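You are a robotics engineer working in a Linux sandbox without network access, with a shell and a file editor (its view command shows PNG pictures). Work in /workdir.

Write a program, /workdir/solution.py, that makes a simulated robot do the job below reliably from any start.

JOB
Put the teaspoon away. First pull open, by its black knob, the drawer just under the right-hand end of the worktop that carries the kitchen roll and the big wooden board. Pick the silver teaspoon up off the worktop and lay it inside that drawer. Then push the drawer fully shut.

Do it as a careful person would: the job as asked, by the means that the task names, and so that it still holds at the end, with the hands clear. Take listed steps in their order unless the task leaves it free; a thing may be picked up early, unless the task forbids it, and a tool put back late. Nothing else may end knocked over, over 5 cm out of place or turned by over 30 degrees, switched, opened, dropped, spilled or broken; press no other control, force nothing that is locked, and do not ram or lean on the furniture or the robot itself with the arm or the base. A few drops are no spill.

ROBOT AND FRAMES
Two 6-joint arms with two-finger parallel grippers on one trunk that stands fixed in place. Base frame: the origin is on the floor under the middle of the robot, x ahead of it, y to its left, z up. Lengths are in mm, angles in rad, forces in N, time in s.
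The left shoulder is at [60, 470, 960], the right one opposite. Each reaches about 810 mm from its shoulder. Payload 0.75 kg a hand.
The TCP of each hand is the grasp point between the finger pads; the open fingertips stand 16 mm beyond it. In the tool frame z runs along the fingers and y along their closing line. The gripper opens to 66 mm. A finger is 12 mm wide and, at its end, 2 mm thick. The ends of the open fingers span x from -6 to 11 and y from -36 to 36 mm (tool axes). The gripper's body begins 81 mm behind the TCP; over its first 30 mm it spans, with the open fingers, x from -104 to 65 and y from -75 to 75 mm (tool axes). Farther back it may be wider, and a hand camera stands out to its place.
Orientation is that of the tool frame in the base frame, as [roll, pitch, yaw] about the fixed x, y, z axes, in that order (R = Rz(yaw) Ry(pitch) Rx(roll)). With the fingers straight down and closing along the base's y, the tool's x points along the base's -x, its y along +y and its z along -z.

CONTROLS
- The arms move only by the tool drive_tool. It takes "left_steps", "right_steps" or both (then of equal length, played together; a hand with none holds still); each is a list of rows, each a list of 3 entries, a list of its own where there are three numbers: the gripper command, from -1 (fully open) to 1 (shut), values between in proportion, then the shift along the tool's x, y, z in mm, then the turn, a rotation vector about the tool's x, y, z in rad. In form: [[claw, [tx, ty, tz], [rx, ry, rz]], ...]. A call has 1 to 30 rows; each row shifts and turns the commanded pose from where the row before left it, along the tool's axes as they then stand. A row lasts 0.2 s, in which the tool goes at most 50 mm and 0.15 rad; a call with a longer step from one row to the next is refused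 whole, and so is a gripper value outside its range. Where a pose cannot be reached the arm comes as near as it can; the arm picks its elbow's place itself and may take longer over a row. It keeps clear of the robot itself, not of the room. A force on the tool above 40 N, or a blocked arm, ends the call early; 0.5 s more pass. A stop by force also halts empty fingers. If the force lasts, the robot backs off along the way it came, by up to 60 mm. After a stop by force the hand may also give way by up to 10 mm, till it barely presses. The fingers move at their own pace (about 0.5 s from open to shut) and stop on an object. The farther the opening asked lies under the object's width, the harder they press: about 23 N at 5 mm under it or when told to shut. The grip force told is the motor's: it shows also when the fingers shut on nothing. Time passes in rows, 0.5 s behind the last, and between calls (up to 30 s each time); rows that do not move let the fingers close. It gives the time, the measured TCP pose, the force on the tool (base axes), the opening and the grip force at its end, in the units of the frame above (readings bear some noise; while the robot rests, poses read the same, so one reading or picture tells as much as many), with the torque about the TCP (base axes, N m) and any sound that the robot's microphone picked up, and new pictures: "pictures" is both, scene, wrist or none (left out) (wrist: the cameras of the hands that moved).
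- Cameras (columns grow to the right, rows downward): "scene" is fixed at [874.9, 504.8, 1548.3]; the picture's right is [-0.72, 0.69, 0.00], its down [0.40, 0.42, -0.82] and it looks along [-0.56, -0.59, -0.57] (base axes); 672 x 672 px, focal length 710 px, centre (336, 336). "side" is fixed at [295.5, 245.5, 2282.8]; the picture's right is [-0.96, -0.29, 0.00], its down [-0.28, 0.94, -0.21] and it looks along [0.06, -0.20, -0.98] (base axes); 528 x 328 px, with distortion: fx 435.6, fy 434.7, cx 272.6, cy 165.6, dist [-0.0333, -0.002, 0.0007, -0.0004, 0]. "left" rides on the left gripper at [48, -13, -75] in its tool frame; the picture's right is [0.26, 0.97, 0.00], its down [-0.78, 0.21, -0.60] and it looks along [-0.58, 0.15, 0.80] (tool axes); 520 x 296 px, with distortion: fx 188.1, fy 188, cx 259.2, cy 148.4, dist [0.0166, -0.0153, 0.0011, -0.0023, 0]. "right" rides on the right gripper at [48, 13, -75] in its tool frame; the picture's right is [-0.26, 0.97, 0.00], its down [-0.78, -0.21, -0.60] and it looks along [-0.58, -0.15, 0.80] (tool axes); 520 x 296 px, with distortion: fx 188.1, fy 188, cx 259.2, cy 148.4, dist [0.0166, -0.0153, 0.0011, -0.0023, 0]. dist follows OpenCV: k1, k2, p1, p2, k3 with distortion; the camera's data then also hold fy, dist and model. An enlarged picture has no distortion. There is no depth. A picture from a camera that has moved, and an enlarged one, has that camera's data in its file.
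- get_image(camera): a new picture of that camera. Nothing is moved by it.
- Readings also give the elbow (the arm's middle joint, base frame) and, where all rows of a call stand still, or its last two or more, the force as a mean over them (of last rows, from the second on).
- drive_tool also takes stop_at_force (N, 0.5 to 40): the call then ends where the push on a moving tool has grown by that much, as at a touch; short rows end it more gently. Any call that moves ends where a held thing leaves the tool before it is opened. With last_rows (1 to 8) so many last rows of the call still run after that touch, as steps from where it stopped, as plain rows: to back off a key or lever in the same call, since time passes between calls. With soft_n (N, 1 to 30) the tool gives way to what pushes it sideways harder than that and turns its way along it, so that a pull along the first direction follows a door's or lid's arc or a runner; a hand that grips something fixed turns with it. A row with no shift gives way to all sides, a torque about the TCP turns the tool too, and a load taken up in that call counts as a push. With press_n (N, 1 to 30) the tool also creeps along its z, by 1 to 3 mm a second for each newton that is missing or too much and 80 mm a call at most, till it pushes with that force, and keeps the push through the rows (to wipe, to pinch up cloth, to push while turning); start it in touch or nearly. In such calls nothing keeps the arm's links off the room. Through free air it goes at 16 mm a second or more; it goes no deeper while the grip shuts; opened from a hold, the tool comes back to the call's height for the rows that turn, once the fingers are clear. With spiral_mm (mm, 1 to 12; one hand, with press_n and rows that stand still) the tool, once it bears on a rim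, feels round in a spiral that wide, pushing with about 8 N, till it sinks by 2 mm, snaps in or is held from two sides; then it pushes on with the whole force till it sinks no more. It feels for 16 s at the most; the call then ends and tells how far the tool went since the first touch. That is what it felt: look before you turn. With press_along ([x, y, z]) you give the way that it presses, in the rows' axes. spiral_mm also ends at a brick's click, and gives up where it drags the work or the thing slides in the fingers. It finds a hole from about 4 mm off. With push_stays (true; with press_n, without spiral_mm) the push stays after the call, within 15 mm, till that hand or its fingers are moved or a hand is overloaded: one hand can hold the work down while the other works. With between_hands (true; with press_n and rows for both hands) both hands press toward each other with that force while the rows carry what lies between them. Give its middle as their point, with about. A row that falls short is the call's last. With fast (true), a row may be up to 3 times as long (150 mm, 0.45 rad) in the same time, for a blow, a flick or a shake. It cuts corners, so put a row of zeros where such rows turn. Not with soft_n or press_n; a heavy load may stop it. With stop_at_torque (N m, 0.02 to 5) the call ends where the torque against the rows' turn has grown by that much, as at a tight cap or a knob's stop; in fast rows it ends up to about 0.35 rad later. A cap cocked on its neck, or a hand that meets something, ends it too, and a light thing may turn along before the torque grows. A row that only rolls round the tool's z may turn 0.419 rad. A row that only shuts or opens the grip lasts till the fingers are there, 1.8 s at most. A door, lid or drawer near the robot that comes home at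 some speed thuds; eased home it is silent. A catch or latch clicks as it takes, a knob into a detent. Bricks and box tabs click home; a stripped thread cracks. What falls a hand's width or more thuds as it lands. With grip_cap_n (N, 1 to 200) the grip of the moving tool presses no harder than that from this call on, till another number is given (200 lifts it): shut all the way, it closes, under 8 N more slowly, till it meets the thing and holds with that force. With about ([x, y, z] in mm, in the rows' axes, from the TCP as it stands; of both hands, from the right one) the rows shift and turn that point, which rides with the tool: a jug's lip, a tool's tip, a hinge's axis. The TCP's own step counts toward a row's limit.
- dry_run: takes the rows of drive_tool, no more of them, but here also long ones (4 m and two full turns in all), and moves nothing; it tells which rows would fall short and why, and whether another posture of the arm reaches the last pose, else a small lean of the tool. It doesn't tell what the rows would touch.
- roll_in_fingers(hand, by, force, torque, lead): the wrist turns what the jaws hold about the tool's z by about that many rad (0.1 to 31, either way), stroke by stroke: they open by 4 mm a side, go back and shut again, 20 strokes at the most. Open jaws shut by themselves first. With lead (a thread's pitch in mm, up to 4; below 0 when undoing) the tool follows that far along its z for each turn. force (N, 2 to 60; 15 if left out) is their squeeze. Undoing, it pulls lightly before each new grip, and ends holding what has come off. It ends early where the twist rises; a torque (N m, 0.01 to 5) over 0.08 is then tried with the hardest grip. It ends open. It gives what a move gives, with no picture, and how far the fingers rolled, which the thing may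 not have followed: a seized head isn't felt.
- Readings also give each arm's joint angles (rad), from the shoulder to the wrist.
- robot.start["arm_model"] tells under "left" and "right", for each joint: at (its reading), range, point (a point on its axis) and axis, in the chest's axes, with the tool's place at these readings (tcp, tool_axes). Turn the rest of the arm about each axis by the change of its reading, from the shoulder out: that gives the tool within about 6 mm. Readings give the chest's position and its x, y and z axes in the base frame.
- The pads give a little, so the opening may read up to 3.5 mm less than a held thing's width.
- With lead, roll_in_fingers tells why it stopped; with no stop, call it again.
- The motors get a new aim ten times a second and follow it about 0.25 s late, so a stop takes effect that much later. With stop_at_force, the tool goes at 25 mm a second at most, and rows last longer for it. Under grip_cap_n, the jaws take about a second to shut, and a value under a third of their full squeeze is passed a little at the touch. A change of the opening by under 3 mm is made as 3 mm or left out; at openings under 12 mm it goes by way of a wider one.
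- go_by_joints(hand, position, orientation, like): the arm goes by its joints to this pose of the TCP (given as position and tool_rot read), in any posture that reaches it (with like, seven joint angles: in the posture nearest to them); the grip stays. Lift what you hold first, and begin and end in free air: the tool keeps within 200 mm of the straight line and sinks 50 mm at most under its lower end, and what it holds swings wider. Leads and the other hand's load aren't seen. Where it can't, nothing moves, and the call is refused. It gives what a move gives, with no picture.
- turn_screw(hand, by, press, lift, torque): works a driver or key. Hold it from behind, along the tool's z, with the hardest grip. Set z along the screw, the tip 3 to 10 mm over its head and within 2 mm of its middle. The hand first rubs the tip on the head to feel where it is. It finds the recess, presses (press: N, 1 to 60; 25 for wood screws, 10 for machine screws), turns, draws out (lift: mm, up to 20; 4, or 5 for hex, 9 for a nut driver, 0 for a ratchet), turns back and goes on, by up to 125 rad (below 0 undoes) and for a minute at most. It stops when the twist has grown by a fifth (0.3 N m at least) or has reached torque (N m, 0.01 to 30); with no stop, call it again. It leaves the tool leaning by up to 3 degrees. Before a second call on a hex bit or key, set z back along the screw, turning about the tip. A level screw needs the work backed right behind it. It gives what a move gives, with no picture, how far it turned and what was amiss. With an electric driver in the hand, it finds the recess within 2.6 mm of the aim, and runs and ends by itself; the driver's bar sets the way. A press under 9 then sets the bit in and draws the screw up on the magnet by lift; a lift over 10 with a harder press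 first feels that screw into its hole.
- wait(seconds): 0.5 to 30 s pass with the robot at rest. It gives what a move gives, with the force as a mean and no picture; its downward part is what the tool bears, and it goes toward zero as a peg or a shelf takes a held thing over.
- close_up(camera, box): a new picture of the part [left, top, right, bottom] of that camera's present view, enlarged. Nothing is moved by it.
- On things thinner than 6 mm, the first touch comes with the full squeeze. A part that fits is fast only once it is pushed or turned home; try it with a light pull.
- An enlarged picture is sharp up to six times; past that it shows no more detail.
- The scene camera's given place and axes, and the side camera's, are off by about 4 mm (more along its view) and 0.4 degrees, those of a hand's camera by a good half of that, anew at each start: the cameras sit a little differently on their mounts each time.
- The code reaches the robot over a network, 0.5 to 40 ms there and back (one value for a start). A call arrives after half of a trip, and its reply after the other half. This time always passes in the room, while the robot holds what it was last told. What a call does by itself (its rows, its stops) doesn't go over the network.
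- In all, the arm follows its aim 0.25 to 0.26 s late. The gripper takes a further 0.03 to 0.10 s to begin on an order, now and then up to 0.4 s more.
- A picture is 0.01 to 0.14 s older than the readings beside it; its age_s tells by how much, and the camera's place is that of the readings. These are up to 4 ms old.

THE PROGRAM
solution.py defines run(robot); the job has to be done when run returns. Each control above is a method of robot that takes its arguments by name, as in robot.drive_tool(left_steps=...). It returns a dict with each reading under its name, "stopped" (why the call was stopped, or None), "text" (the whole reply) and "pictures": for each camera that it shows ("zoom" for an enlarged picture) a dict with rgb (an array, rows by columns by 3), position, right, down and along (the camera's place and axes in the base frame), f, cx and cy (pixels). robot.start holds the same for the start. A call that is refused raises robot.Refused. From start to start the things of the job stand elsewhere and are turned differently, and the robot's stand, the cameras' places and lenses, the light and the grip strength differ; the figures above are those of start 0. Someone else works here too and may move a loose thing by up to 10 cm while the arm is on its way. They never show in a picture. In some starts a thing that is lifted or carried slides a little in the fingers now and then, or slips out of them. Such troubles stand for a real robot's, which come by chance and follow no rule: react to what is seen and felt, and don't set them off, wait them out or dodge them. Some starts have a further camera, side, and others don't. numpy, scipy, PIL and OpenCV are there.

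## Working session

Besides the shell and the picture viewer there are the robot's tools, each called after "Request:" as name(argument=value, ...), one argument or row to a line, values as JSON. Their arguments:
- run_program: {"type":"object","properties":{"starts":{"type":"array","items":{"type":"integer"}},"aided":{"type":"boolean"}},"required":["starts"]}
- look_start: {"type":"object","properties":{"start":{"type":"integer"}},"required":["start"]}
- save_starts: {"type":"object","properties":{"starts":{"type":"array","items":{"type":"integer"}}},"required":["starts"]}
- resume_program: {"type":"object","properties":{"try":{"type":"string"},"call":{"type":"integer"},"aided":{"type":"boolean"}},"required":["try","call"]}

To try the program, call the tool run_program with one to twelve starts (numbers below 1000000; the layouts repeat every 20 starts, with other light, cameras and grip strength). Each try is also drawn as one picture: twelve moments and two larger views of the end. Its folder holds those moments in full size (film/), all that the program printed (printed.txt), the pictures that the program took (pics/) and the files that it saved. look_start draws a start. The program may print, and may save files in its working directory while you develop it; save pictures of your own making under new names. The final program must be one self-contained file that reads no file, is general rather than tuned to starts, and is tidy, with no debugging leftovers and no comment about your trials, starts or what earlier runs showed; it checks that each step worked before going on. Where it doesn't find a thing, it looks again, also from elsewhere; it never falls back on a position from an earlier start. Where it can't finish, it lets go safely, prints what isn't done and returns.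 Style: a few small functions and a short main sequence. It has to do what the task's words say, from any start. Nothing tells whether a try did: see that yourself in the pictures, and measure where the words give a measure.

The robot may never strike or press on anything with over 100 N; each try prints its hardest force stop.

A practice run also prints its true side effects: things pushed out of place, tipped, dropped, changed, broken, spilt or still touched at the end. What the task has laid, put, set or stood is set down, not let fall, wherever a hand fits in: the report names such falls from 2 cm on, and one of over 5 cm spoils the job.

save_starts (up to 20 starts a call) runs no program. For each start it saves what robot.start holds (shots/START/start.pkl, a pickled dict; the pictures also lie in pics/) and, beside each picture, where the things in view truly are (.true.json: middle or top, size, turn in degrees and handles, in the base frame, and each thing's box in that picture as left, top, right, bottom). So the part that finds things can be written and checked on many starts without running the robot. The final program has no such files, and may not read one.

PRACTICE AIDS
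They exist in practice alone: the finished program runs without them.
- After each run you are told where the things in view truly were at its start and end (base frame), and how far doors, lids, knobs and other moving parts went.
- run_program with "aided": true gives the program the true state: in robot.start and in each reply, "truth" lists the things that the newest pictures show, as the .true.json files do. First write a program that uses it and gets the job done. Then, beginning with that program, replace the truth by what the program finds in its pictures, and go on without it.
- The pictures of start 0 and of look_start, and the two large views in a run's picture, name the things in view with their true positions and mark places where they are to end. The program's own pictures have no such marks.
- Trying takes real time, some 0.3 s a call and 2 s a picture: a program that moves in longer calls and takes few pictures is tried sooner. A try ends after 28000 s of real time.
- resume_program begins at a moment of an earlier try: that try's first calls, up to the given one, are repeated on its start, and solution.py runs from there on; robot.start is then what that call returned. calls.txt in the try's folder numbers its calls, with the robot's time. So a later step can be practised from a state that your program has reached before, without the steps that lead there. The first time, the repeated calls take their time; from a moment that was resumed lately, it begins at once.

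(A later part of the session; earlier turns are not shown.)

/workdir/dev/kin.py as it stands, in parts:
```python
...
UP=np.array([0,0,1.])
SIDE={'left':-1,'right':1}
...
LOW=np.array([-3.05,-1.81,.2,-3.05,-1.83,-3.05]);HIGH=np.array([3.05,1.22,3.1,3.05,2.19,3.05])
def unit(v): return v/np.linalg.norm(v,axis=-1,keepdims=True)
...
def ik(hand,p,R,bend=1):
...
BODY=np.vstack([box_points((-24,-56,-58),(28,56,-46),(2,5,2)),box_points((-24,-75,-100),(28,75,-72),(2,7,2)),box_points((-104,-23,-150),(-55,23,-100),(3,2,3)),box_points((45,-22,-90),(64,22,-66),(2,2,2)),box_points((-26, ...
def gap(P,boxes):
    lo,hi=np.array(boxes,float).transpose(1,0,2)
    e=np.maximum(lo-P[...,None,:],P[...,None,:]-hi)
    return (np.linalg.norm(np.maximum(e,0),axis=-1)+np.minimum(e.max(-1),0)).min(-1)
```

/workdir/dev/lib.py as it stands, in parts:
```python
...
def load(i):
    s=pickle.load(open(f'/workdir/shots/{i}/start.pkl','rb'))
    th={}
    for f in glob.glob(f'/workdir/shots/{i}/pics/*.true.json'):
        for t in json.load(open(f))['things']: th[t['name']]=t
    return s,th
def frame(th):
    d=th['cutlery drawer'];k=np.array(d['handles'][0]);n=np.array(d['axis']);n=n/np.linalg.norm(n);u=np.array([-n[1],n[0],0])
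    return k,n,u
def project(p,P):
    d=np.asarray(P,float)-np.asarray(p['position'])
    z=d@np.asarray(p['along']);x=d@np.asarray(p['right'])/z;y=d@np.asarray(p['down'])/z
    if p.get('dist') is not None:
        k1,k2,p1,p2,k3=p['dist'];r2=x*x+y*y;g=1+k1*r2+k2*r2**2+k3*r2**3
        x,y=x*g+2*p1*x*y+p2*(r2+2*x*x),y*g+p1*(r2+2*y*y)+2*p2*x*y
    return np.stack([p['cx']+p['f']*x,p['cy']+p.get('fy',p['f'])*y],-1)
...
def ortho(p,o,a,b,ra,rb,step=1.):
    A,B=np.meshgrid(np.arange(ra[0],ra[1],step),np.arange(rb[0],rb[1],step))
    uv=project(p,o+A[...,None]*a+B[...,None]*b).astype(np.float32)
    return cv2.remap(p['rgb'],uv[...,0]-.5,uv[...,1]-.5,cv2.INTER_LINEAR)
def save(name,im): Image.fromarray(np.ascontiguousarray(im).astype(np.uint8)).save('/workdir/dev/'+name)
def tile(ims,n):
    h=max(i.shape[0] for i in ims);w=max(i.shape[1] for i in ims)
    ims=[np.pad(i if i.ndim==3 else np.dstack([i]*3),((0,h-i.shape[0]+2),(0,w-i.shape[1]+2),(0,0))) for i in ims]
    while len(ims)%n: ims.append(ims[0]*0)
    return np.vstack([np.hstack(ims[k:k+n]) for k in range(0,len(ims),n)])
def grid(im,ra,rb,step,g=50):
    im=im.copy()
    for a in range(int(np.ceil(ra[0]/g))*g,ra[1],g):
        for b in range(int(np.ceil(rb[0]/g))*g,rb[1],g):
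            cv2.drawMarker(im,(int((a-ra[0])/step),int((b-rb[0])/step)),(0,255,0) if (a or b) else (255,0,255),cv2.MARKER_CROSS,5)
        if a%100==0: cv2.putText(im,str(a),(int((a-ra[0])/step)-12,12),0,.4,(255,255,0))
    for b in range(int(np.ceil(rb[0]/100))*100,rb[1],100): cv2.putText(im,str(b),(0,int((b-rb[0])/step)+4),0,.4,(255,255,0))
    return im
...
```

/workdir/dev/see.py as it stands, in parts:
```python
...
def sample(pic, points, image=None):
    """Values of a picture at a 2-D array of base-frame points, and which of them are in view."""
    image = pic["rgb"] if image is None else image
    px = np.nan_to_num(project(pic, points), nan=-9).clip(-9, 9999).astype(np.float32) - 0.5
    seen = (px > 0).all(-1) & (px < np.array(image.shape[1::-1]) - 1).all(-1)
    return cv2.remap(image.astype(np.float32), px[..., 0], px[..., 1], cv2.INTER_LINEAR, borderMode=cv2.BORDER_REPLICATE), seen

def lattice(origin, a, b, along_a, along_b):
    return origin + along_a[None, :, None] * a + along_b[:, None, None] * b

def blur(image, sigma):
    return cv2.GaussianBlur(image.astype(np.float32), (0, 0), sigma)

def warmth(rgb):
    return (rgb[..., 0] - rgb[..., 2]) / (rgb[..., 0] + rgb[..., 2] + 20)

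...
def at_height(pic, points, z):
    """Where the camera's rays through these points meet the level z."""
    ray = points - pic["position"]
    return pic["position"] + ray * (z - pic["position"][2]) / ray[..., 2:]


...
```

```bash
cd /workdir/dev; cat e11.py; echo ------; cat e14.py; echo -----; cat e15.py
```

```text
def run(robot):
    try: main(robot)
    finally: pickle.dump(LOG,open('log.pkl','wb'))
def main(robot):
    d=thing(robot.start,'cutlery drawer');k=np.array(d['handles'][0]);n=unit(np.array(d['axis']));u=np.cross(UP,n)
    hand,yaw,pit,sg,bend=('right',YAW,PIT,1,1)
    yaw,pit=np.radians([yaw,pit])
    other=Arm(robot,'left');a=Arm(robot,hand)
    other.go([280,-470*SIDE[other.hand],1150],DOWN)
    z=np.cos(pit)*(-n*np.cos(yaw)+u*np.sin(yaw))-UP*np.sin(pit)
    y=sg*unit(np.cross(n,z));R=np.stack([np.cross(y,z),y,z],-1)
    pre=k-z*80+n*15
    st=pre+UP*380-unit((pre-[60,-470,0])*[1,1,0])*40
    a.move(a.p+UP*100,tag=None)
    a.go(st,R,ik(hand,st,R,bend)[0])
    a.move(pre,R,tag=None);a.move(pre,R,tag=None)
    B=np.array([u,n,UP]).T
    ax=unit(np.cross(-n,z));sh=np.array([60,-470,0])
    st={}
    def grasp():
        a.move(a.p,width=60,tag=None);a.move(a.p-a.R[:,2]*25,tag=None)
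        a.move(k-z*30+n*OFF,R,tag=None)
        a.move(k+n*OFF+z*DEEP,R,step=10,tag=None);a.move(k+n*OFF+z*DEEP,R,tag=None)
        r=a.move(a.p,width=0,tag=None);snap(robot,'right','shut',a)
        st.update(p0=a.p.copy(),R0=a.R.copy(),p=a.p.copy(),R=a.R.copy())
    def play(seq,tag,**kw):
        rows=[]
        for w,t,b in seq:
            Z=Rot.from_rotvec(UP*w).as_matrix();rad=unit((st['p0']-sh)*[1,1,0])
            R2=Z@Rot.from_rotvec(ax*t).as_matrix()@st['R0'];p2=sh+Z@(st['p0']-rad*b-sh)
            rows.append([1,(st['R'].T@(p2-st['p'])).tolist(),Rot.from_matrix(st['R'].T@R2).as_rotvec().tolist()]);st.update(p=p2,R=R2)
        r=a.read(robot.drive_tool(right_steps=rows,**kw));dd=thing(r,'cutlery drawer')['now']
        print(tag,'d',dd,((a.p-k)@B).round(),'F',(a.F@B).round(),a.w,r['right_grasp_force'],a.q[[0,1,3]],(r['stopped'] or '')[30:80].replace('the force on the tool passed its limit',''))
        return dd
    for T0,T1,W1,b,nrow in VAR:
        grasp();W=.085
        play([(W*min(1,i/3),T0*i/5,0) for i in range(1,6)],' windup')
        if a.r['stopped']:continue
        f=np.arange(1,nrow+1)/nrow
        dd=play([(W+(W1-W)*s,T0+(T1-T0)*s,b*s) for s in f],str((T0,T1,W1,b,nrow)),fast=True)
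        if dd>6:
            a.move(a.p,tag=None);a.move(k+n*(OFF-25)+z*DEEP,R,step=6,tag=None);print(' reshut',thing(a.r,'cutlery drawer')['now'])
------
def run(robot):
    try: main(robot)
    finally: pickle.dump(LOG,open('log.pkl','wb'))
def main(robot):
    d=thing(robot.start,'cutlery drawer');k=np.array(d['handles'][0]);n=unit(np.array(d['axis']));u=np.cross(UP,n)
    hand,yaw,pit,sg,bend=('right',YAW,PIT,1,1)
    yaw,pit=np.radians([yaw,pit])
    other=Arm(robot,'left');a=Arm(robot,hand)
    other.go([280,-470*SIDE[other.hand],1150],DOWN)
    z=np.cos(pit)*(-n*np.cos(yaw)+u*np.sin(yaw))-UP*np.sin(pit)
    y=sg*unit(np.cross(n,z));R=np.stack([np.cross(y,z),y,z],-1)
    pre=k-z*80+n*15
    st=pre+UP*380-unit((pre-[60,-470,0])*[1,1,0])*40
    a.move(a.p+UP*100,tag=None)
    a.go(st,R,ik(hand,st,R,bend)[0])
    a.move(pre,R,tag=None);a.move(pre,R,tag=None)
    B=np.array([u,n,UP]).T
    ax=unit(np.cross(-n,z));sh=np.array([60,-470,0])
    st={}
    def grasp():
        a.move(a.p,width=60,tag=None);a.move(a.p-a.R[:,2]*25,tag=None)
        a.move(k-z*30+n*OFF,R,tag=None)
        a.move(k+n*OFF+z*DEEP,R,step=10,tag=None);a.move(k+n*OFF+z*DEEP,R,tag=None)
        r=a.move(a.p,width=0,tag=None);snap(robot,'right','shut',a)
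        st.update(p0=a.p.copy(),R0=a.R.copy(),p=a.p.copy(),R=a.R.copy())
    def play(seq,tag,**kw):
        rows=[]
        for w,t,b in seq:
            Z=Rot.from_rotvec(UP*w).as_matrix();rad=unit((st['p0']-sh)*[1,1,0])
            R2=Z@Rot.from_rotvec(ax*t).as_matrix()@st['R0'];p2=sh+Z@(st['p0']-rad*b-sh)
            rows.append([1,(st['R'].T@(p2-st['p'])).tolist(),Rot.from_matrix(st['R'].T@R2).as_rotvec().tolist()]);st.update(p=p2,R=R2)
        r=a.read(robot.drive_tool(right_steps=rows,**kw));dd=thing(r,'cutlery drawer')['now']
        if 0:print(tag,'d',dd,((a.p-k)@B).round(),'F',(a.F@B).round(),a.w,r['right_grasp_force'],a.q[[0,1,3]],(r['stopped'] or '')[30:80].replace('the force on the tool passed its limit',''))
        return dd
    W=.085;out=[]
    for j,(T0,seq) in enumerate(VAR):
        grasp()
        if a.w<15:out.append('miss');break
        d0=play([(W*min(1,i/3),T0*i/5,0) for i in range(1,6)],' windup')
        if d0>6: out.append('open by preload');break
        if a.r['stopped']:out.append('stop');continue
        dd=play(seq,str(seq),fast=True)
        out.append('%.1f>%.1f%s'%(d0,dd,'s' if a.r['stopped'] else ''))
        if dd>6:break
    print(out,a.w,a.r['right_grasp_force'])
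-----
def run(robot):
    try: main(robot)
    finally: pickle.dump(LOG,open('log.pkl','wb'))
def main(robot):
    d=thing(robot.start,'cutlery drawer');k=np.array(d['handles'][0]);n=unit(np.array(d['axis']));u=np.cross(UP,n)
    L=Arm(robot,'left');a=Arm(robot,'right')
    for h in(L,a):
        h.move(h.p+UP*60,tag=None);h.go([250,-470*SIDE[h.hand],1150],DOWN)
    r=snap(robot,'scene','parked')
    for uu,nn in((180,-90),(-40,-90),(180,-280),(-40,-280)):
        zoom(robot,'scene',k+uu*u+nn*n+UP*125,140,'tile')
    sp=thing(r,'teaspoon');c=np.array(sp['centre'])
    zoom(robot,'scene',c,90,'spoon')
    sh=np.array([60,-470,0]);rad=(c-sh)*[1,1,0];rr=np.linalg.norm(rad);rad/=rr
    if rr>720:return
    lean=np.radians(35);z=rad*np.sin(lean)-UP*np.cos(lean);y=np.cross(UP,rad);R=np.stack([np.cross(y,z),y,z],-1)
    for h,back in((230,130),(130,70)):
        p=c+UP*h-rad*back
        if h==230:a.go(p,R,ik('right',p,R)[0])
        a.move(p,R,tag=None)
        snap(robot,'right','over%d'%h,a);zoom(robot,'right',c,130,'overz%d'%h,a)
```

View /workdir/start0/pics/000_scene.png

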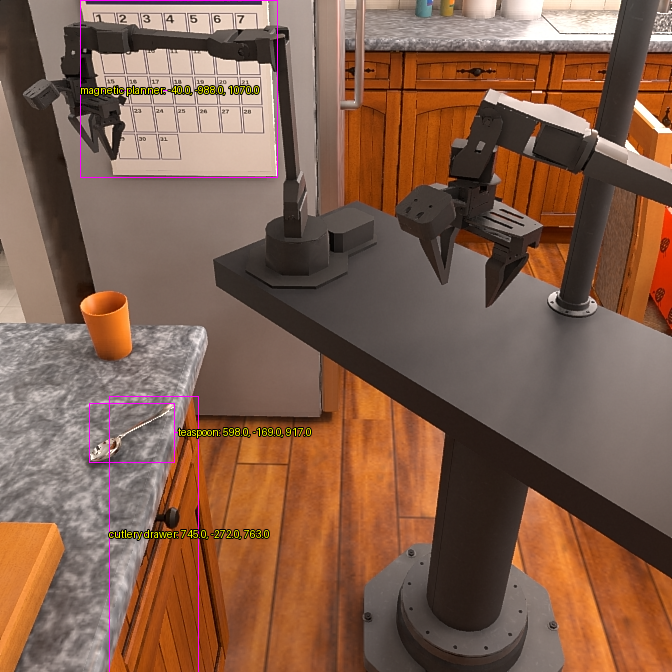

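```bash
cd /workdir; ls runs | tr '\n' ' '; echo; ls shots | tr '\n' ' '; echo; python3 -c "
import json
d=json.load(open('shots/0/pics/'+__import__('os').listdir('shots/0/pics')[0].split('.')[0]+'.true.json'))
for t in d['things']: print(t)
"
```

```text
003_start0 004_start0 004_start6 005_start0 005_start21 005_start6 005_start8 006_start1 006_start11 006_start20 006_start31 006_start40 006_start60 006_start7 007_start0 007_start31 007_start40 008_start0 008_start10 008_start13 008_start17 008_start25 008_start26 008_start31 008_start5 009_start31 009_start40 010_start0 010_start31 010_start40 011_start31 012_start31 013_start0 013_start31 013_start40 014_start31 014_start40 015_start31 015_start40 016_start31 016_start40 017_start31 017_start40 018_start0 018_start40 019_start40 020_start100 020_start101 020_start111 020_start120 020_start140 020_start41 020_start51 020_start61 020_start71 020_start80 020_start81 020_start91 021_start0 021_start1 021_start10 021_start11 021_start2 021_start3 021_start4 021_start5 021_start6 021_start7 021_start8 021_start9 022_start12 023_start13 023_start14 023_start15 023_start16 023_start17 023_start18 023_start19 023_start20 023_start21 023_start26 023_start27 023_start29 
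0 1 10 11 12 13 14 15 16 17 18 19 2 20 21 22 23 24 25 26 27 28 29 3 30 31 32 33 34 35 36 37 38 39 4 5 6 7 8 9 
{'name': 'cutlery drawer', 'centre': [745.0, -272.0, 763.0], 'handles': [[593.0, -119.0, 785.0]], 'moves': 'slides', 'axis': [-0.71, 0.71, 0.0], 'now': 0.0, 'shut_open': [0.0, 410.0], 'box': [109, 396, 198, 672]}
{'name': 'teaspoon', 'centre': [598.0, -169.0, 917.0], 'size': [140.0, 29.0, 14.0], 'yaw': 12.0, 'tilt': 0, 'foot_top_z': [910.0, 924.0], 'handles': [[579.0, -173.0, 917.0]], 'box': [89, 403, 174, 462]}
{'name': 'magnetic planner', 'centre': [-40.0, -988.0, 1070.0], 'size': [420.0, 460.0, 6.0], 'yaw': 135.0, 'tilt': 90, 'foot_top_z': [840.0, 1300.0], 'box': [80, 0, 277, 177]}
```

```bash
cd /workdir/dev; cat > t10.py <<'E'
from lib import *
from kin import *
for i in range(40):
    s,th=load(i);k,n,u=frame(th);B=np.array([u,n,UP]).T
    sp=th.get('teaspoon');c=np.array(sp['centre']);yaw=np.radians(sp['yaw']);ax=np.array([np.cos(yaw),np.sin(yaw),0]);g=c-10*ax
    out=[]
    for h in('right','left'):
        sh=np.array([60,-470*SIDE[h],0]);rad=(g-sh)*[1,1,0];r=np.linalg.norm(rad);a=np.degrees(np.arctan2(np.cross(rad,ax)[2],rad@ax))
        out.append('%s r%4.0f ang%5.0f kr %4.0f'%(h[0],r,a,np.linalg.norm((k-sh)[:2])))
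    others=[(t['name'],((np.array(t['centre'])-k)@B)[:2].round().tolist()) for t in th.values() if t['name'] not in('teaspoon','cutlery drawer','magnetic planner')]
    print(i,k[:2],'spoon',((c-k)@B)[:2].round(),'yawroom %4.0f'%np.degrees(np.arctan2(ax@n,ax@u)),*out,others if i<0 else '', 'side' in s['pictures'])
E
python3 t10.py; cat ../runs/023_start29/printed.txt | head -20
```

```text
0 [ 593. -119.] spoon [ 32. -39.] yawroom -147 r r 607 ang  -18 kr  638 l r 831 ang   63 kr  794  True
1 [ 593. -119.] spoon [  0. -58.] yawroom  -26 r r 660 ang -138 kr  638 l r 848 ang  -62 kr  794  True
2 [ 628. -366.] spoon [  52. -113.] yawroom  107 r r 616 ang  120 kr  577 l r1142 ang  175 kr 1011  True
3 [557. -13.] spoon [  81. -182.] yawroom -121 r r 622 ang  -40 kr  675 l r 869 ang   36 kr  693  True
4 [553.  35.] spoon [ -67. -253.] yawroom   23 r r 949 ang -151 kr  706 l r 831 ang  -87 kr  657  True
5 [557. -83.] spoon [  46. -124.] yawroom  -58 r r 615 ang -104 kr  630 l r 861 ang  -27 kr  744  True
6 [557. -83.] spoon [-29. -42.] yawroom   65 r r 671 ang  126 kr  630 l r 793 ang -155 kr  744  True
7 [ 628. -225.] spoon [-22. -50.] yawroom   55 r r 667 ang  150 kr  619 l r 953 ang -141 kr  898  True
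8 [557. -83.] spoon [122. -81.] yawroom  111 r r 527 ang   88 kr  630 l r 849 ang  170 kr  744  True
9 [628. -83.] spoon [  4. -30.] yawroom    5 r r 700 ang -172 kr  687 l r 824 ang  -96 kr  793  True
10 [557. -83.] spoon [ 68. -62.] yawroom  -60 r r 577 ang -107 kr  630 l r 803 ang  -23 kr  744  True
11 [ 593. -119.] spoon [ 98. -74.] yawroom   30 r r 575 ang  171 kr  638 l r 881 ang -112 kr  794  True
12 [ 522. -119.] spoon [  -7. -134.] yawroom  -96 r r 615 ang  -65 kr  580 l r 872 ang   12 kr  749  True
13 [557. -83.] spoon [  45. -218.] yawroom  -45 r r 654 ang -109 kr  630 l r 956 ang  -40 kr  744  True
14 [ 557. -154.] spoon [  10. -154.] yawroom  -33 r r 637 ang -121 kr  589 l r 946 ang  -51 kr  798  True
15 [ 557. -154.] spoon [-21. -64.] yawroom   86 r r 629 ang  113 kr  589 l r 870 ang -171 kr  798  True
16 [ 522. -119.] spoon [ 40. -66.] yawroom  -55 r r 557 ang -111 kr  580 l r 810 ang  -26 kr  749  True
17 [557. -83.] spoon [  23. -185.] yawroom -104 r r 651 ang  -53 kr  630 l r 920 ang   18 kr  744  True
18 [ 557. -225.] spoon [ 161. -219.] yawroom -172 r r 531 ang   40 kr  554 l r1105 ang   98 kr  854  True
19 [557. -83.] spoon [-30. -28.] yawroom -163 r r 654 ang   -8 kr  630 l r 767 ang   74 kr  744  True
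20 [ 593. -119.] spoon [ 32. -39.] yawroom -147 r r 607 ang  -18 kr  638 l r 831 ang   63 kr  794  True
21 [ 593. -119.] spoon [  0. -58.] yawroom  -26 r r 660 ang -138 kr  638 l r 848 ang  -62 kr  794  True
22 [ 628. -366.] spoon [  52. -113.] yawroom  107 r r 616 ang  120 kr  577 l r1142 ang  175 kr 1011  True
23 [557. -13.] spoon [  81. -182.] yawroom -121 r r 622 ang  -40 kr  675 l r 869 ang   36 kr  693  True
24 [553.  35.] spoon [ -67. -253.] yawroom   23 r r 949 ang -151 kr  706 l r 831 ang  -87 kr  657  True
25 [557. -83.] spoon [  46. -124.] yawroom  -58 r r 615 ang -104 kr  630 l r 861 ang  -27 kr  744  True
26 [557. -83.] spoon [-28. -42.] yawroom   65 r r 670 ang  126 kr  630 l r 794 ang -154 kr  744  True
27 [ 628. -225.] spoon [-22. -50.] yawroom   55 r r 667 ang  150 kr  619 l r 953 ang -141 kr  898  True
28 [557. -83.] spoon [122. -81.] yawroom  111 r r 527 ang   88 kr  630 l r 849 ang  170 kr  744  True
29 [628. -83.] spoon [  4. -30.] yawroom    5 r r 700 ang -172 kr  687 l r 824 ang  -96 kr  793  True
30 [557. -83.] spoon [ 68. -62.] yawroom  -60 r r 577 ang -107 kr  630 l r 803 ang  -23 kr  744  True
31 [ 593. -119.] spoon [ 98. -74.] yawroom   30 r r 575 ang  171 kr  638 l r 881 ang -112 kr  794  True
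32 [ 522. -119.] spoon [  -7. -134.] yawroom  -96 r r 615 ang  -65 kr  580 l r 872 ang   12 kr  749  True
33 [557. -83.] spoon [  45. -218.] yawroom  -45 r r 654 ang -109 kr  630 l r 956 ang  -40 kr  744  True
34 [ 557. -154.] spoon [  10. -154.] yawroom  -33 r r 637 ang -121 kr  589 l r 946 ang  -51 kr  798  True
35 [ 557. -154.] spoon [-21. -64.] yawroom   86 r r 629 ang  113 kr  589 l r 870 ang -171 kr  798  True
36 [ 522. -119.] spoon [ 40. -66.] yawroom  -55 r r 557 ang -111 kr  580 l r 810 ang  -26 kr  749  True
37 [557. -83.] spoon [  23. -185.] yawroom -104 r r 651 ang  -53 kr  630 l r 920 ang   18 kr  744  True
38 [ 557. -225.] spoon [ 161. -218.] yawroom -172 r r 531 ang   40 kr  554 l r1104 ang   98 kr  854  True
39 [557. -83.] spoon [-30. -28.] yawroom -163 r r 654 ang   -8 kr  630 l r 767 ang   74 kr  744  True
```

```bash
cd /workdir/dev; cat > t11.py <<'E'
from lib import *
ims=[]
for f in ['004_start0','004_start6']:
    L=pickle.load(open(f'/workdir/runs/{f}/log.pkl','rb'))
    print([(e['tag'],e['cam'],e['pic']['rgb'].shape[:2]) for e in L])
    ims+=[e['pic']['rgb'] for e in L if e['cam'] in('left','right') and e['pic']['rgb'].shape[0]==296]
save('a.png',tile(ims,3))
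E
python3 t11.py
```

```text
[('knob', 'scene', (672, 672)), ('pre', 'right', (296, 520)), ('pre', 'right', (295, 520)), ('pre', 'scene', (672, 672)), ('near', 'right', (296, 520)), ('near', 'right', (295, 520)), ('at', 'right', (296, 520)), ('at', 'scene', (672, 672)), ('shut', 'right', (296, 520)), ('open', 'right', (296, 520)), ('open', 'scene', (672, 672)), ('open', 'side', (328, 528)), ('open', 'scene', (672, 672)), ('open', 'side', (328, 528))]
[('knob', 'scene', (672, 672)), ('pre', 'left', (296, 520)), ('pre', 'left', (295, 520)), ('pre', 'scene', (672, 672)), ('near', 'left', (296, 520)), ('near', 'left', (295, 520)), ('at', 'left', (296, 520)), ('at', 'scene', (672, 672)), ('shut', 'left', (296, 520)), ('open', 'left', (296, 520)), ('open', 'scene', (672, 672)), ('open', 'side', (328, 528)), ('open', 'scene', (672, 672)), ('open', 'side', (328, 528))]
```

View /workdir/dev/a.png

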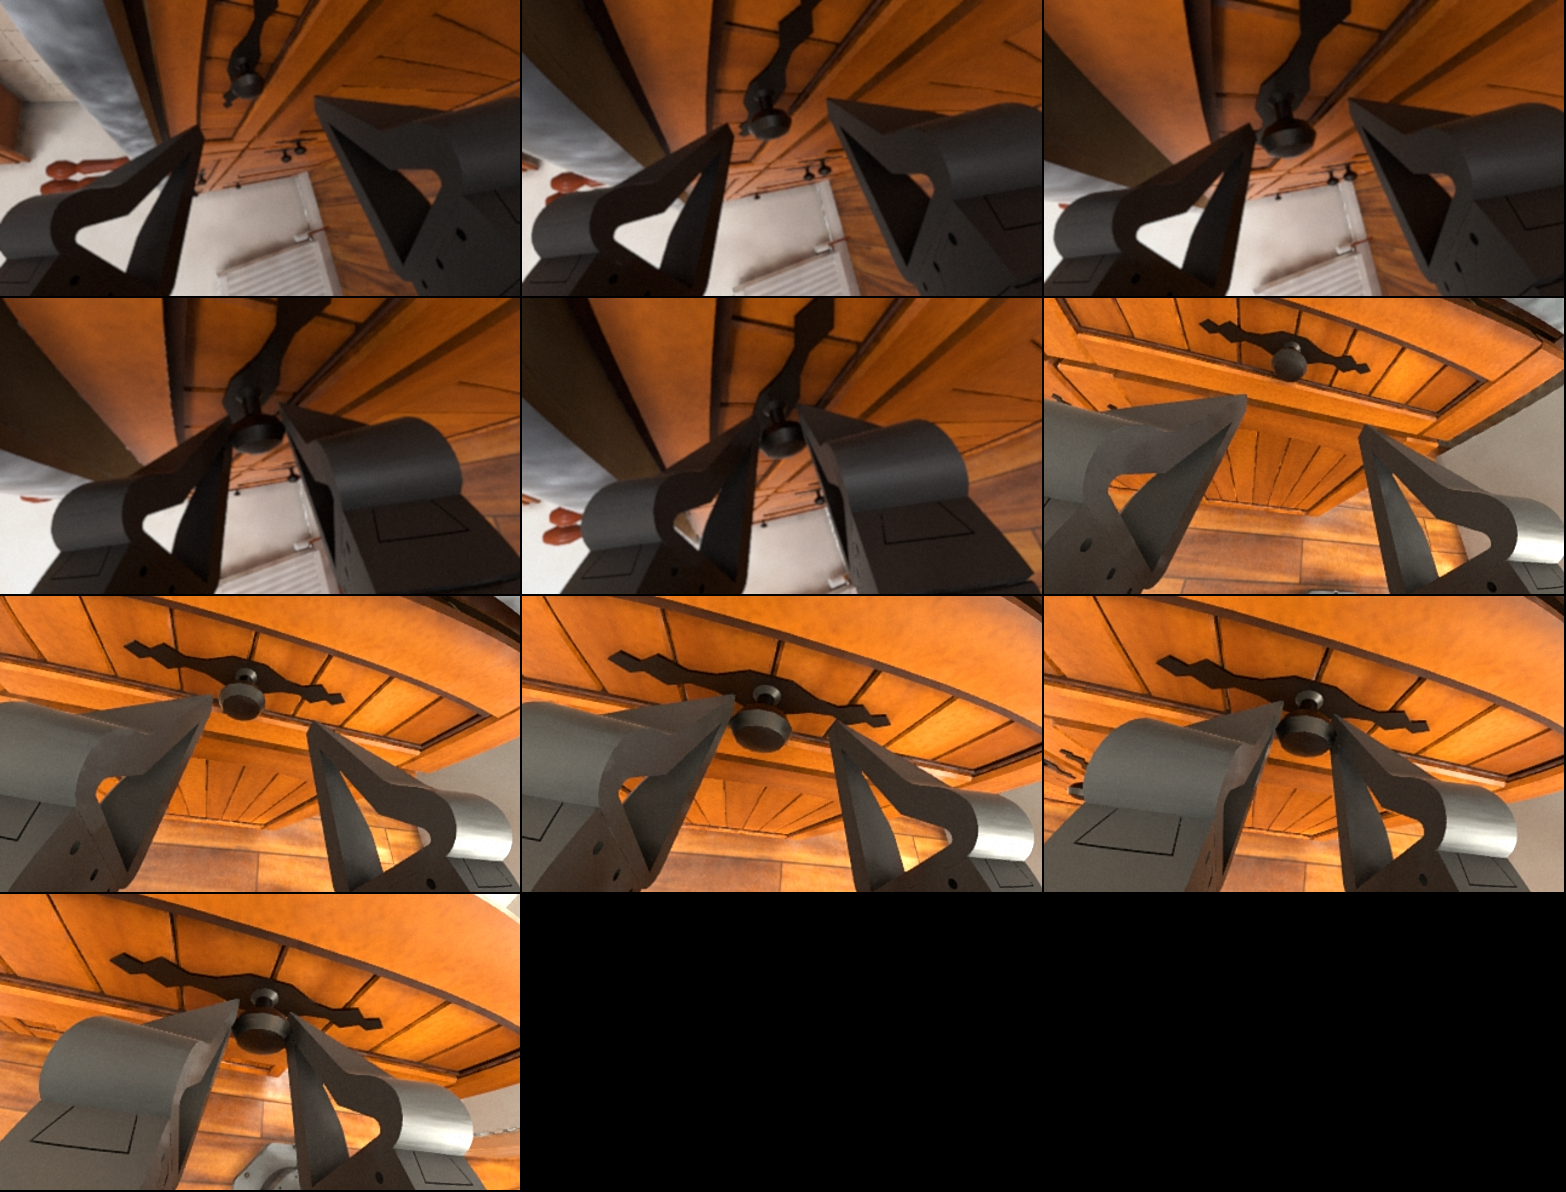

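```bash
cd /workdir/dev; cat > t12.py <<'E'
from lib import *
from see import warmth
ims=[]
for f,i in [('004_start0',0),('004_start6',6)]:
    L=pickle.load(open(f'/workdir/runs/{f}/log.pkl','rb'))
    s,th=load(i);k,n,u=frame(th)
    for e in L:
        if e['pic']['rgb'].shape[0]==295 or e['tag']=='knob':
            im=e['pic']['rgb'];ims.append(cv2.resize(im,None,fx=295/im.shape[0],fy=295/im.shape[0]))
            w=warmth(ims[-1].astype(float));ims.append((w*400).clip(0,255))
            ims.append(grid(ortho(e['pic'],k-24*n,u,-np.array([0,0,1.]),(-100,100),(-50,50),.35),(-100,100),(-50,50),.35,10))
save('a.png',tile(ims,3))
E
python3 t12.py
```

```text
(no output)
```

View /workdir/dev/a.png

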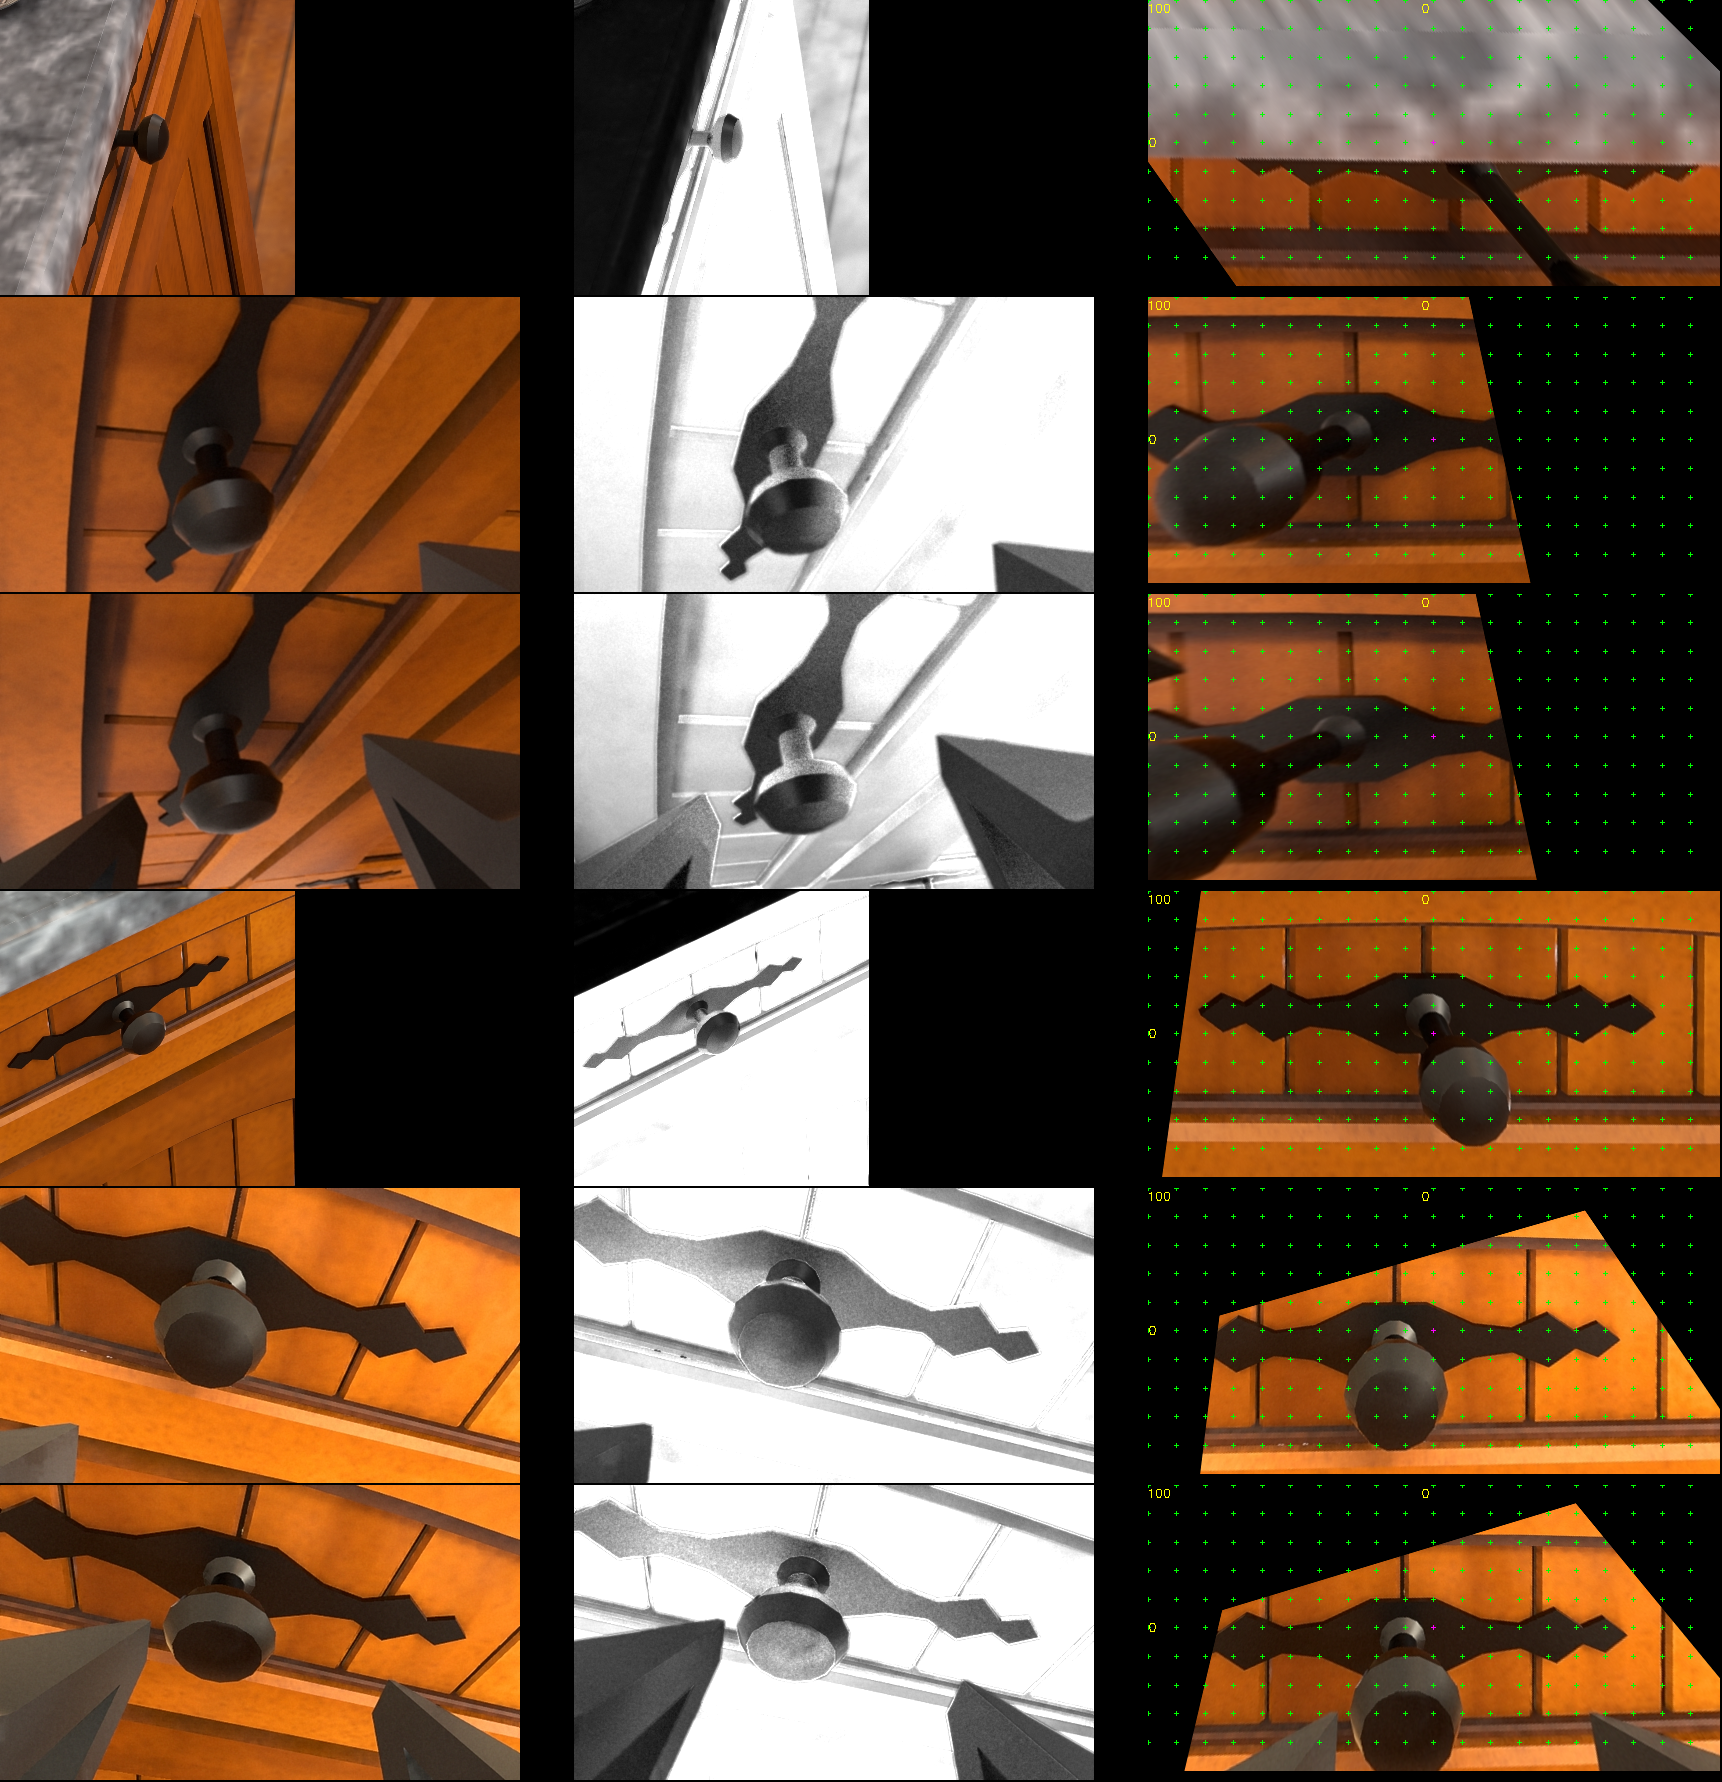

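```bash
cd /workdir/dev; cat > t13.py <<'E'
from lib import *
from kin import *
for i in range(40):
    s,th=load(i);k,n,u=frame(th);B=np.array([u,n,UP]).T
    p=s['pictures']['scene'];print(i,((p['position']-k)@B).round(),project(p,k).round(),project(p,k+280*n).round(),'|',end=' ' if i%2==0 else '\n')
E
python3 t13.py
cat > t14.py <<'E'
from lib import *
from kin import *
np.seterr(all='ignore')
TABLE=[((-240,-600,800),(170,600,833))]
def tool(n,u,yaw,pit):
    z=(np.cos(pit)*np.cos(yaw))[...,None]*-n+(np.cos(pit)*np.sin(yaw))[...,None]*u-np.sin(pit)[...,None]*UP
    y=unit(np.cross(n,z));return np.stack([np.cross(y,z),y,z],-1)
Y,P=np.meshgrid(np.arange(-46,47,2),np.arange(0,47,2));Y,P=Y.ravel(),P.ravel()
for i in [0,2,3,4,5,7,9,12,14,18]:
    s,th=load(i);k,n,u=frame(th)
    R=tool(n,u,np.radians(Y+.01),np.radians(P+.01));al=np.degrees(np.arccos(-R[...,2]@n))
    for h in('right','left'):
        out=[]
        for sl in range(0,301,50):
            p=k+n*(6+sl);q,d,w,f=ik(h,p,R)
            pts=np.concatenate([p+BODY@R.transpose(0,2,1)],1)
            fore=w[:,None]-f[:,None]*np.linspace(0,300,11)[:,None]
            ok=(q>LOW+.04).all(-1)&(q<HIGH-.04).all(-1)&(d<596)&(al<46)&(al>15)&(gap(pts,TABLE).min(-1)>15)&(gap(fore,TABLE).min(-1)>40)
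            out.append('%3d:'%sl+('y%3d..%3d p%2d..%2d'%(Y[ok].min(),Y[ok].max(),P[ok].min(),P[ok].max()) if ok.any() else ' '*17))
        print(i,h[0],*out)
E
python3 t14.py
```

```text
0 [-640.  242.  763.] [170. 522.] [375. 526.] | 1 [-460.  347.  930.] [187. 432.] [359. 467.] |
2 [-840.  785. 1359.] [201. 403.] [328. 463.] | 3 [-169.  766.  814.] [268. 398.] [329. 547.] |
4 [862. 109. 806.] [348. 486.] [124. 503.] | 5 [-456.  237.  970.] [219. 523.] [391. 539.] |
6 [-371.  685.  765.] [251. 425.] [377. 557.] | 7 [-872.  154.  798.] [168. 491.] [378. 480.] |
8 [-815.  476. 1266.] [178. 444.] [340. 479.] | 9 [-247.  806.  698.] [154. 412.] [257. 553.] |
10 [-504.  591. 1255.] [247. 468.] [388. 571.] | 11 [-601.  386.  743.] [136. 514.] [338. 544.] |
12 [-688.  576.  838.] [202. 431.] [355. 487.] | 13 [-614.  580.  877.] [205. 438.] [353. 502.] |
14 [-637.  272. 1048.] [226. 438.] [388. 455.] | 15 [-691.  452. 1190.] [175. 412.] [351. 455.] |
16 [-421.  618.  806.] [241. 437.] [389. 561.] | 17 [-652.  154.  772.] [253. 485.] [419. 488.] |
18 [-679.  636.  932.] [199. 353.] [335. 408.] | 19 [-488.  748. 1172.] [280. 441.] [397. 564.] |
20 [-552.  673.  850.] [148. 428.] [310. 513.] | 21 [-509.  785.  761.] [139. 434.] [290. 533.] |
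22 [-783.  592. 1030.] [161. 326.] [298. 359.] | 23 [-634.  376. 1238.] [223. 441.] [385. 482.] |
24 [758. 321. 867.] [426. 436.] [262. 463.] | 25 [-569.  453.  748.] [187. 450.] [353. 497.] |
26 [-340.  691.  786.] [251. 417.] [370. 555.] | 27 [-403.  420.  957.] [176. 400.] [341. 455.] |
28 [-630.  355.  728.] [142. 496.] [349. 520.] | 29 [-662.  905. 1058.] [176. 404.] [303. 489.] |
30 [-561.  537. 1243.] [244. 406.] [397. 494.] | 31 [-662.  522.  853.] [122. 476.] [318. 527.] |
32 [-337.  910. 1150.] [221. 414.] [308. 543.] | 33 [-739.  276.  922.] [241. 451.] [401. 469.] |
34 [-798.  269.  878.] [218. 462.] [390. 474.] | 35 [-745.  273.  937.] [179. 473.] [373. 483.] |
36 [-600.  273. 1070.] [186. 450.] [371. 462.] | 37 [-805.  409. 1300.] [230. 426.] [389. 463.] |
38 [-372.  735. 1060.] [174. 419.] [300. 540.] | 39 [-307.  619.  891.] [278. 414.] [386. 554.] |
0 r   0:y-46..-18 p 0..42  50:y-46..-20 p 0..42 100:y-44..-22 p 4..40 150:y-44..-28 p 8..38 200:y-42..-36 p18..30 250:                  300:                 
0 l   0:                   50:y -6.. 12 p22..36 100:y-36.. 40 p 2..44 150:y-44.. 44 p 0..44 200:y-46.. 44 p 0..44 250:y-44.. 44 p 0..44 300:y-38.. 44 p 0..44
2 r   0:y-46.. 28 p 0..44  50:y-46.. 30 p 0..44 100:y-46.. 32 p 0..44 150:y-46.. 34 p 0..44 200:y-46.. 34 p 0..44 250:y-46.. 32 p 0..44 300:y-44.. 30 p 0..44
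2 l   0:                   50:                  100:                  150:                  200:                  250:                  300:y-14.. 40 p 8..44
3 r   0:                   50:                  100:                  150:                  200:                  250:                  300:                 
3 l   0:y-40.. 38 p 4..44  50:y-44.. 44 p 0..44 100:y-46.. 44 p 0..44 150:y-46.. 44 p 0..44 200:y-44.. 44 p 0..44 250:y-38.. 44 p 0..44 300:y-34.. 44 p 0..44
4 r   0:y-42..-12 p 4..44  50:y-44..  0 p 0..44 100:y-46.. 10 p 0..44 150:y-46.. 16 p 0..44 200:y  0..  0 p28..28 250:                  300:                 
4 l   0:y-14.. 38 p 0..44  50:y-24.. 40 p 0..44 100:y-30.. 44 p 0..44 150:y-34.. 44 p 0..44 200:y  0..  0 p28..28 250:                  300:                 
5 r   0:y-46..-20 p 0..42  50:y-44..-22 p 4..40 100:y-44..-28 p 8..38 150:y-42..-36 p18..30 200:                  250:                  300:                 
5 l   0:y -8.. 14 p20..36  50:y-36.. 40 p 2..44 100:y-44.. 44 p 0..44 150:y-46.. 44 p 0..44 200:y-44.. 44 p 0..44 250:y-38.. 44 p 0..44 300:y-34.. 44 p 0..44
7 r   0:y-46..  0 p 0..44  50:y-46..  2 p 0..44 100:y-46..  2 p 0..44 150:y-46..  2 p 0..44 200:y-46.. -2 p 0..44 250:y-46.. -8 p 0..44 300:y-44..-14 p10..44
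7 l   0:                   50:                  100:                  150:                  200:y-30.. 42 p 2..44 250:y-42.. 44 p 0..44 300:y-44.. 44 p 0..44
9 r   0:y-42..-40 p20..24  50:                  100:                  150:                  200:                  250:                  300:                 
9 l   0:                   50:y-12.. 10 p20..36 100:y-40.. 38 p 2..44 150:y-44.. 44 p 0..44 200:y-46.. 44 p 0..44 250:y-46.. 44 p 0..44 300:y-44.. 44 p 0..44
12 r   0:y-46..  2 p 0..44  50:y-46.. -2 p 0..44 100:y-46.. -8 p 0..44 150:y-44..-14 p10..44 200:y-38..-24 p26..40 250:                  300:                 
12 l   0:                   50:y-30.. 42 p 2..44 100:y-42.. 44 p 0..44 150:y-44.. 44 p 0..44 200:y-38.. 44 p 0..44 250:y-34.. 44 p 0..44 300:y 38.. 44 p 0..28
14 r   0:y-46..  2 p 0..44  50:y-46..  2 p 0..44 100:y-46.. -2 p 0..44 150:y-46.. -8 p 0..44 200:y-44..-14 p10..44 250:y-38..-24 p26..40 300:                 
14 l   0:                   50:y  6..  8 p28..28 100:y-32.. 42 p 2..44 150:y-42.. 44 p 0..44 200:y-44.. 44 p 0..44 250:y-38.. 44 p 0..44 300:y-34.. 44 p 0..44
18 r   0:y-46.. 20 p 0..44  50:y-46.. 20 p 0..44 100:y-46.. 20 p 0..44 150:y-46.. 18 p 0..44 200:y-44.. 14 p 2..44 250:y-38..  6 p22..44 300:y-34.. -4 p30..44
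18 l   0:                   50:                  100:                  150:y-24.. 42 p 4..44 200:y-38.. 44 p 0..44 250:y-38.. 44 p 0..44 300:y-34.. 44 p 0..44
```

```bash
cd /workdir/dev; cat >> see.py <<'E'


KNOB = np.array([(-24, 7.5), (-21, 4.5), (-8, 4.5), (-3, 14), (2, 15), (8, 11), (10, 3)])
PLATE = np.array([(12, 14), (28, 7), (42, 5), (54, 10), (64, 3), (71, 7), (79.5, 0)])


def knob_shapes(n, with_plate):
    """Convex pieces of the knob, and of its back plate, as points around the knob's middle."""
    u = np.cross(UP, n)
    turn = np.linspace(0, 2 * np.pi, 24)[:, None]
    rings = [out * n + radius * (np.cos(turn) * u + np.sin(turn) * UP) for out, radius in KNOB]
    outline = np.vstack([PLATE[::-1] * (-1, 1), PLATE])
    bars = [np.array([x * u + sign * half * UP + KNOB[0, 0] * n for sign in (-1, 1)]) for x, half in outline]
    rows = [rings, bars] if with_plate else [rings[1:]]
    return [np.vstack(pair) for row in rows for pair in zip(row, row[1:])]


def find_knob(pic, guess, n, reach, depths=(0,)):
    """The best match for the black knob within reach of the line of sight to guess: (score, place)."""
    step, half = 0.6, 130
    eye = pic["position"]
    sight, distance = unit(guess - eye), np.linalg.norm(guess - eye)
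    a = unit(np.cross(sight, UP))
    b = np.cross(sight, a)
    span = step * np.arange(-half - reach // step, half + reach // step + 1)
    grid = lattice(guess, a, b, span, span)
    rgb, seen = sample(pic, grid)
    red = (rgb[..., 0] - rgb[..., 2]).clip(0)
    if not seen.any():
        return -1, guess
    dark = np.where(seen, 1 / (1 + (red / (0.3 * np.percentile(red[seen], 75) + 1)) ** 2), 0.5).astype(np.float32)
    best = (-1, guess)
    for depth in depths:
        shape = np.zeros((2 * half + 1,) * 2, np.uint8)
        for piece in knob_shapes(n, len(depths) > 1):
            rays = piece + (distance + depth) * sight
            flat = rays @ np.c_[a, b] * distance / (rays @ sight)[:, None] / step + half
            cv2.fillConvexPoly(shape, cv2.convexHull(np.int32(flat * 16)), 1, shift=4)
        kernel = blur(shape, 1) - blur(shape, 6)
        score = cv2.matchTemplate(dark, 2 * kernel / np.abs(kernel).sum(), cv2.TM_CCORR)
        row, col = np.unravel_index(score.argmax(), score.shape)
        place = eye + (distance + depth) * unit(grid[row + half, col + half] - eye)
        best = max(best, (score.max(), place), key=lambda found: found[0])
    return best
E
cat > t15.py <<'E'
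from lib import *
import see,time
ims=[]
for f,i in [('004_start0',0),('004_start6',6)]:
    L=pickle.load(open(f'/workdir/runs/{f}/log.pkl','rb'))
    s,th=load(i);k,n,u=frame(th);B=np.array([u,n,see.UP]).T
    for e in L:
        if e['tag']=='open':continue
        p=e['pic'];t=time.time()
        if e['cam']=='scene':
            sc,x=see.find_knob(p,k+[8,-8,0],n,30);x=see.at_height(p,x,785)
        else:
            sc,x=see.find_knob(p,k,n,35,np.arange(-30,31,5));sc,x=see.find_knob(p,x,n,8,np.arange(-12,13,2))
        print(i,e['tag'],e['cam'],p['rgb'].shape[:2],'%.2f'%sc,((x-k)@B).round(1),'tool',((x-e['p'])@e['R']).round(1) if e['p'] is not None else '','%.1fs'%(time.time()-t))
        im=p['rgb'].copy()
        for piece in see.knob_shapes(n,True):
            cv2.polylines(im,[cv2.convexHull(np.int32((see.project(p,piece+x)-.5)*16))],True,(0,255,0),1,shift=4)
        if p['rgb'].shape[0]==295 or e['tag']=='knob':ims.append(im)
save('a.png',tile(ims,3))
E
python3 t15.py
```

```text
0 knob scene (672, 672) 0.52 [6.4 0.4 0. ] tool  0.1s
0 pre right (296, 520) 0.46 [-28.5   1.9   2.7] tool [ -6.3 -12.4 104.1] 0.3s
0 pre right (295, 520) 0.49 [-26.5   4.1   3.6] tool [ -6.1 -12.1 101.1] 0.3s
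0 pre scene (672, 672) 0.46 [6.4 0.4 0. ] tool [16.4  8.2 87.2] 0.0s
0 near right (296, 520) 0.51 [-20.3   6.1   3.2] tool [-14.3 -12.1  45.1] 0.2s
0 near right (295, 520) 0.46 [-20.6   6.7   3.2] tool [-14.9 -12.2  44.8] 0.3s
0 at right (296, 520) 0.50 [-19.8   6.6   2.2] tool [ -6.4 -10.9  14.6] 0.3s
0 at scene (672, 672) 0.22 [7.1 0.1 0. ] tool [14.   5.6  5.4] 0.0s
0 shut right (296, 520) 0.43 [-20.8   5.6   1.7] tool [-6.6 -3.5 15. ] 0.3s
6 knob scene (672, 672) 0.36 [ 1.  -6.9  0. ] tool  0.1s
6 pre left (296, 520) 0.52 [-14.6  -5.5  -6.8] tool [  4.6 -14.9 101.5] 0.3s
6 pre left (295, 520) 0.53 [-13.3  -5.4  -6.9] tool [  4.6 -13.7 101.5] 0.3s
6 pre scene (672, 672) 0.32 [ 0.9 -7.9  0. ] tool [ 11.9   0.5 101.2] 0.0s
6 near left (296, 520) 0.54 [-11.5  -4.   -6.8] tool [ -5.1 -11.4  45. ] 0.3s
6 near left (295, 520) 0.53 [-10.2  -5.1  -7.1] tool [ -5.  -10.1  46.1] 0.3s
6 at left (296, 520) 0.50 [-9.  -5.2 -8.3] tool [-5.1 -9.7 10.9] 0.3s
6 at scene (672, 672) 0.20 [ 0.5 -7.2  0. ] tool [ 3.4 -0.2  9.6] 0.0s
6 shut left (296, 520) 0.45 [-8.4 -4.6 -7.5] tool [-4.6  2.5  9.5] 0.3s
```

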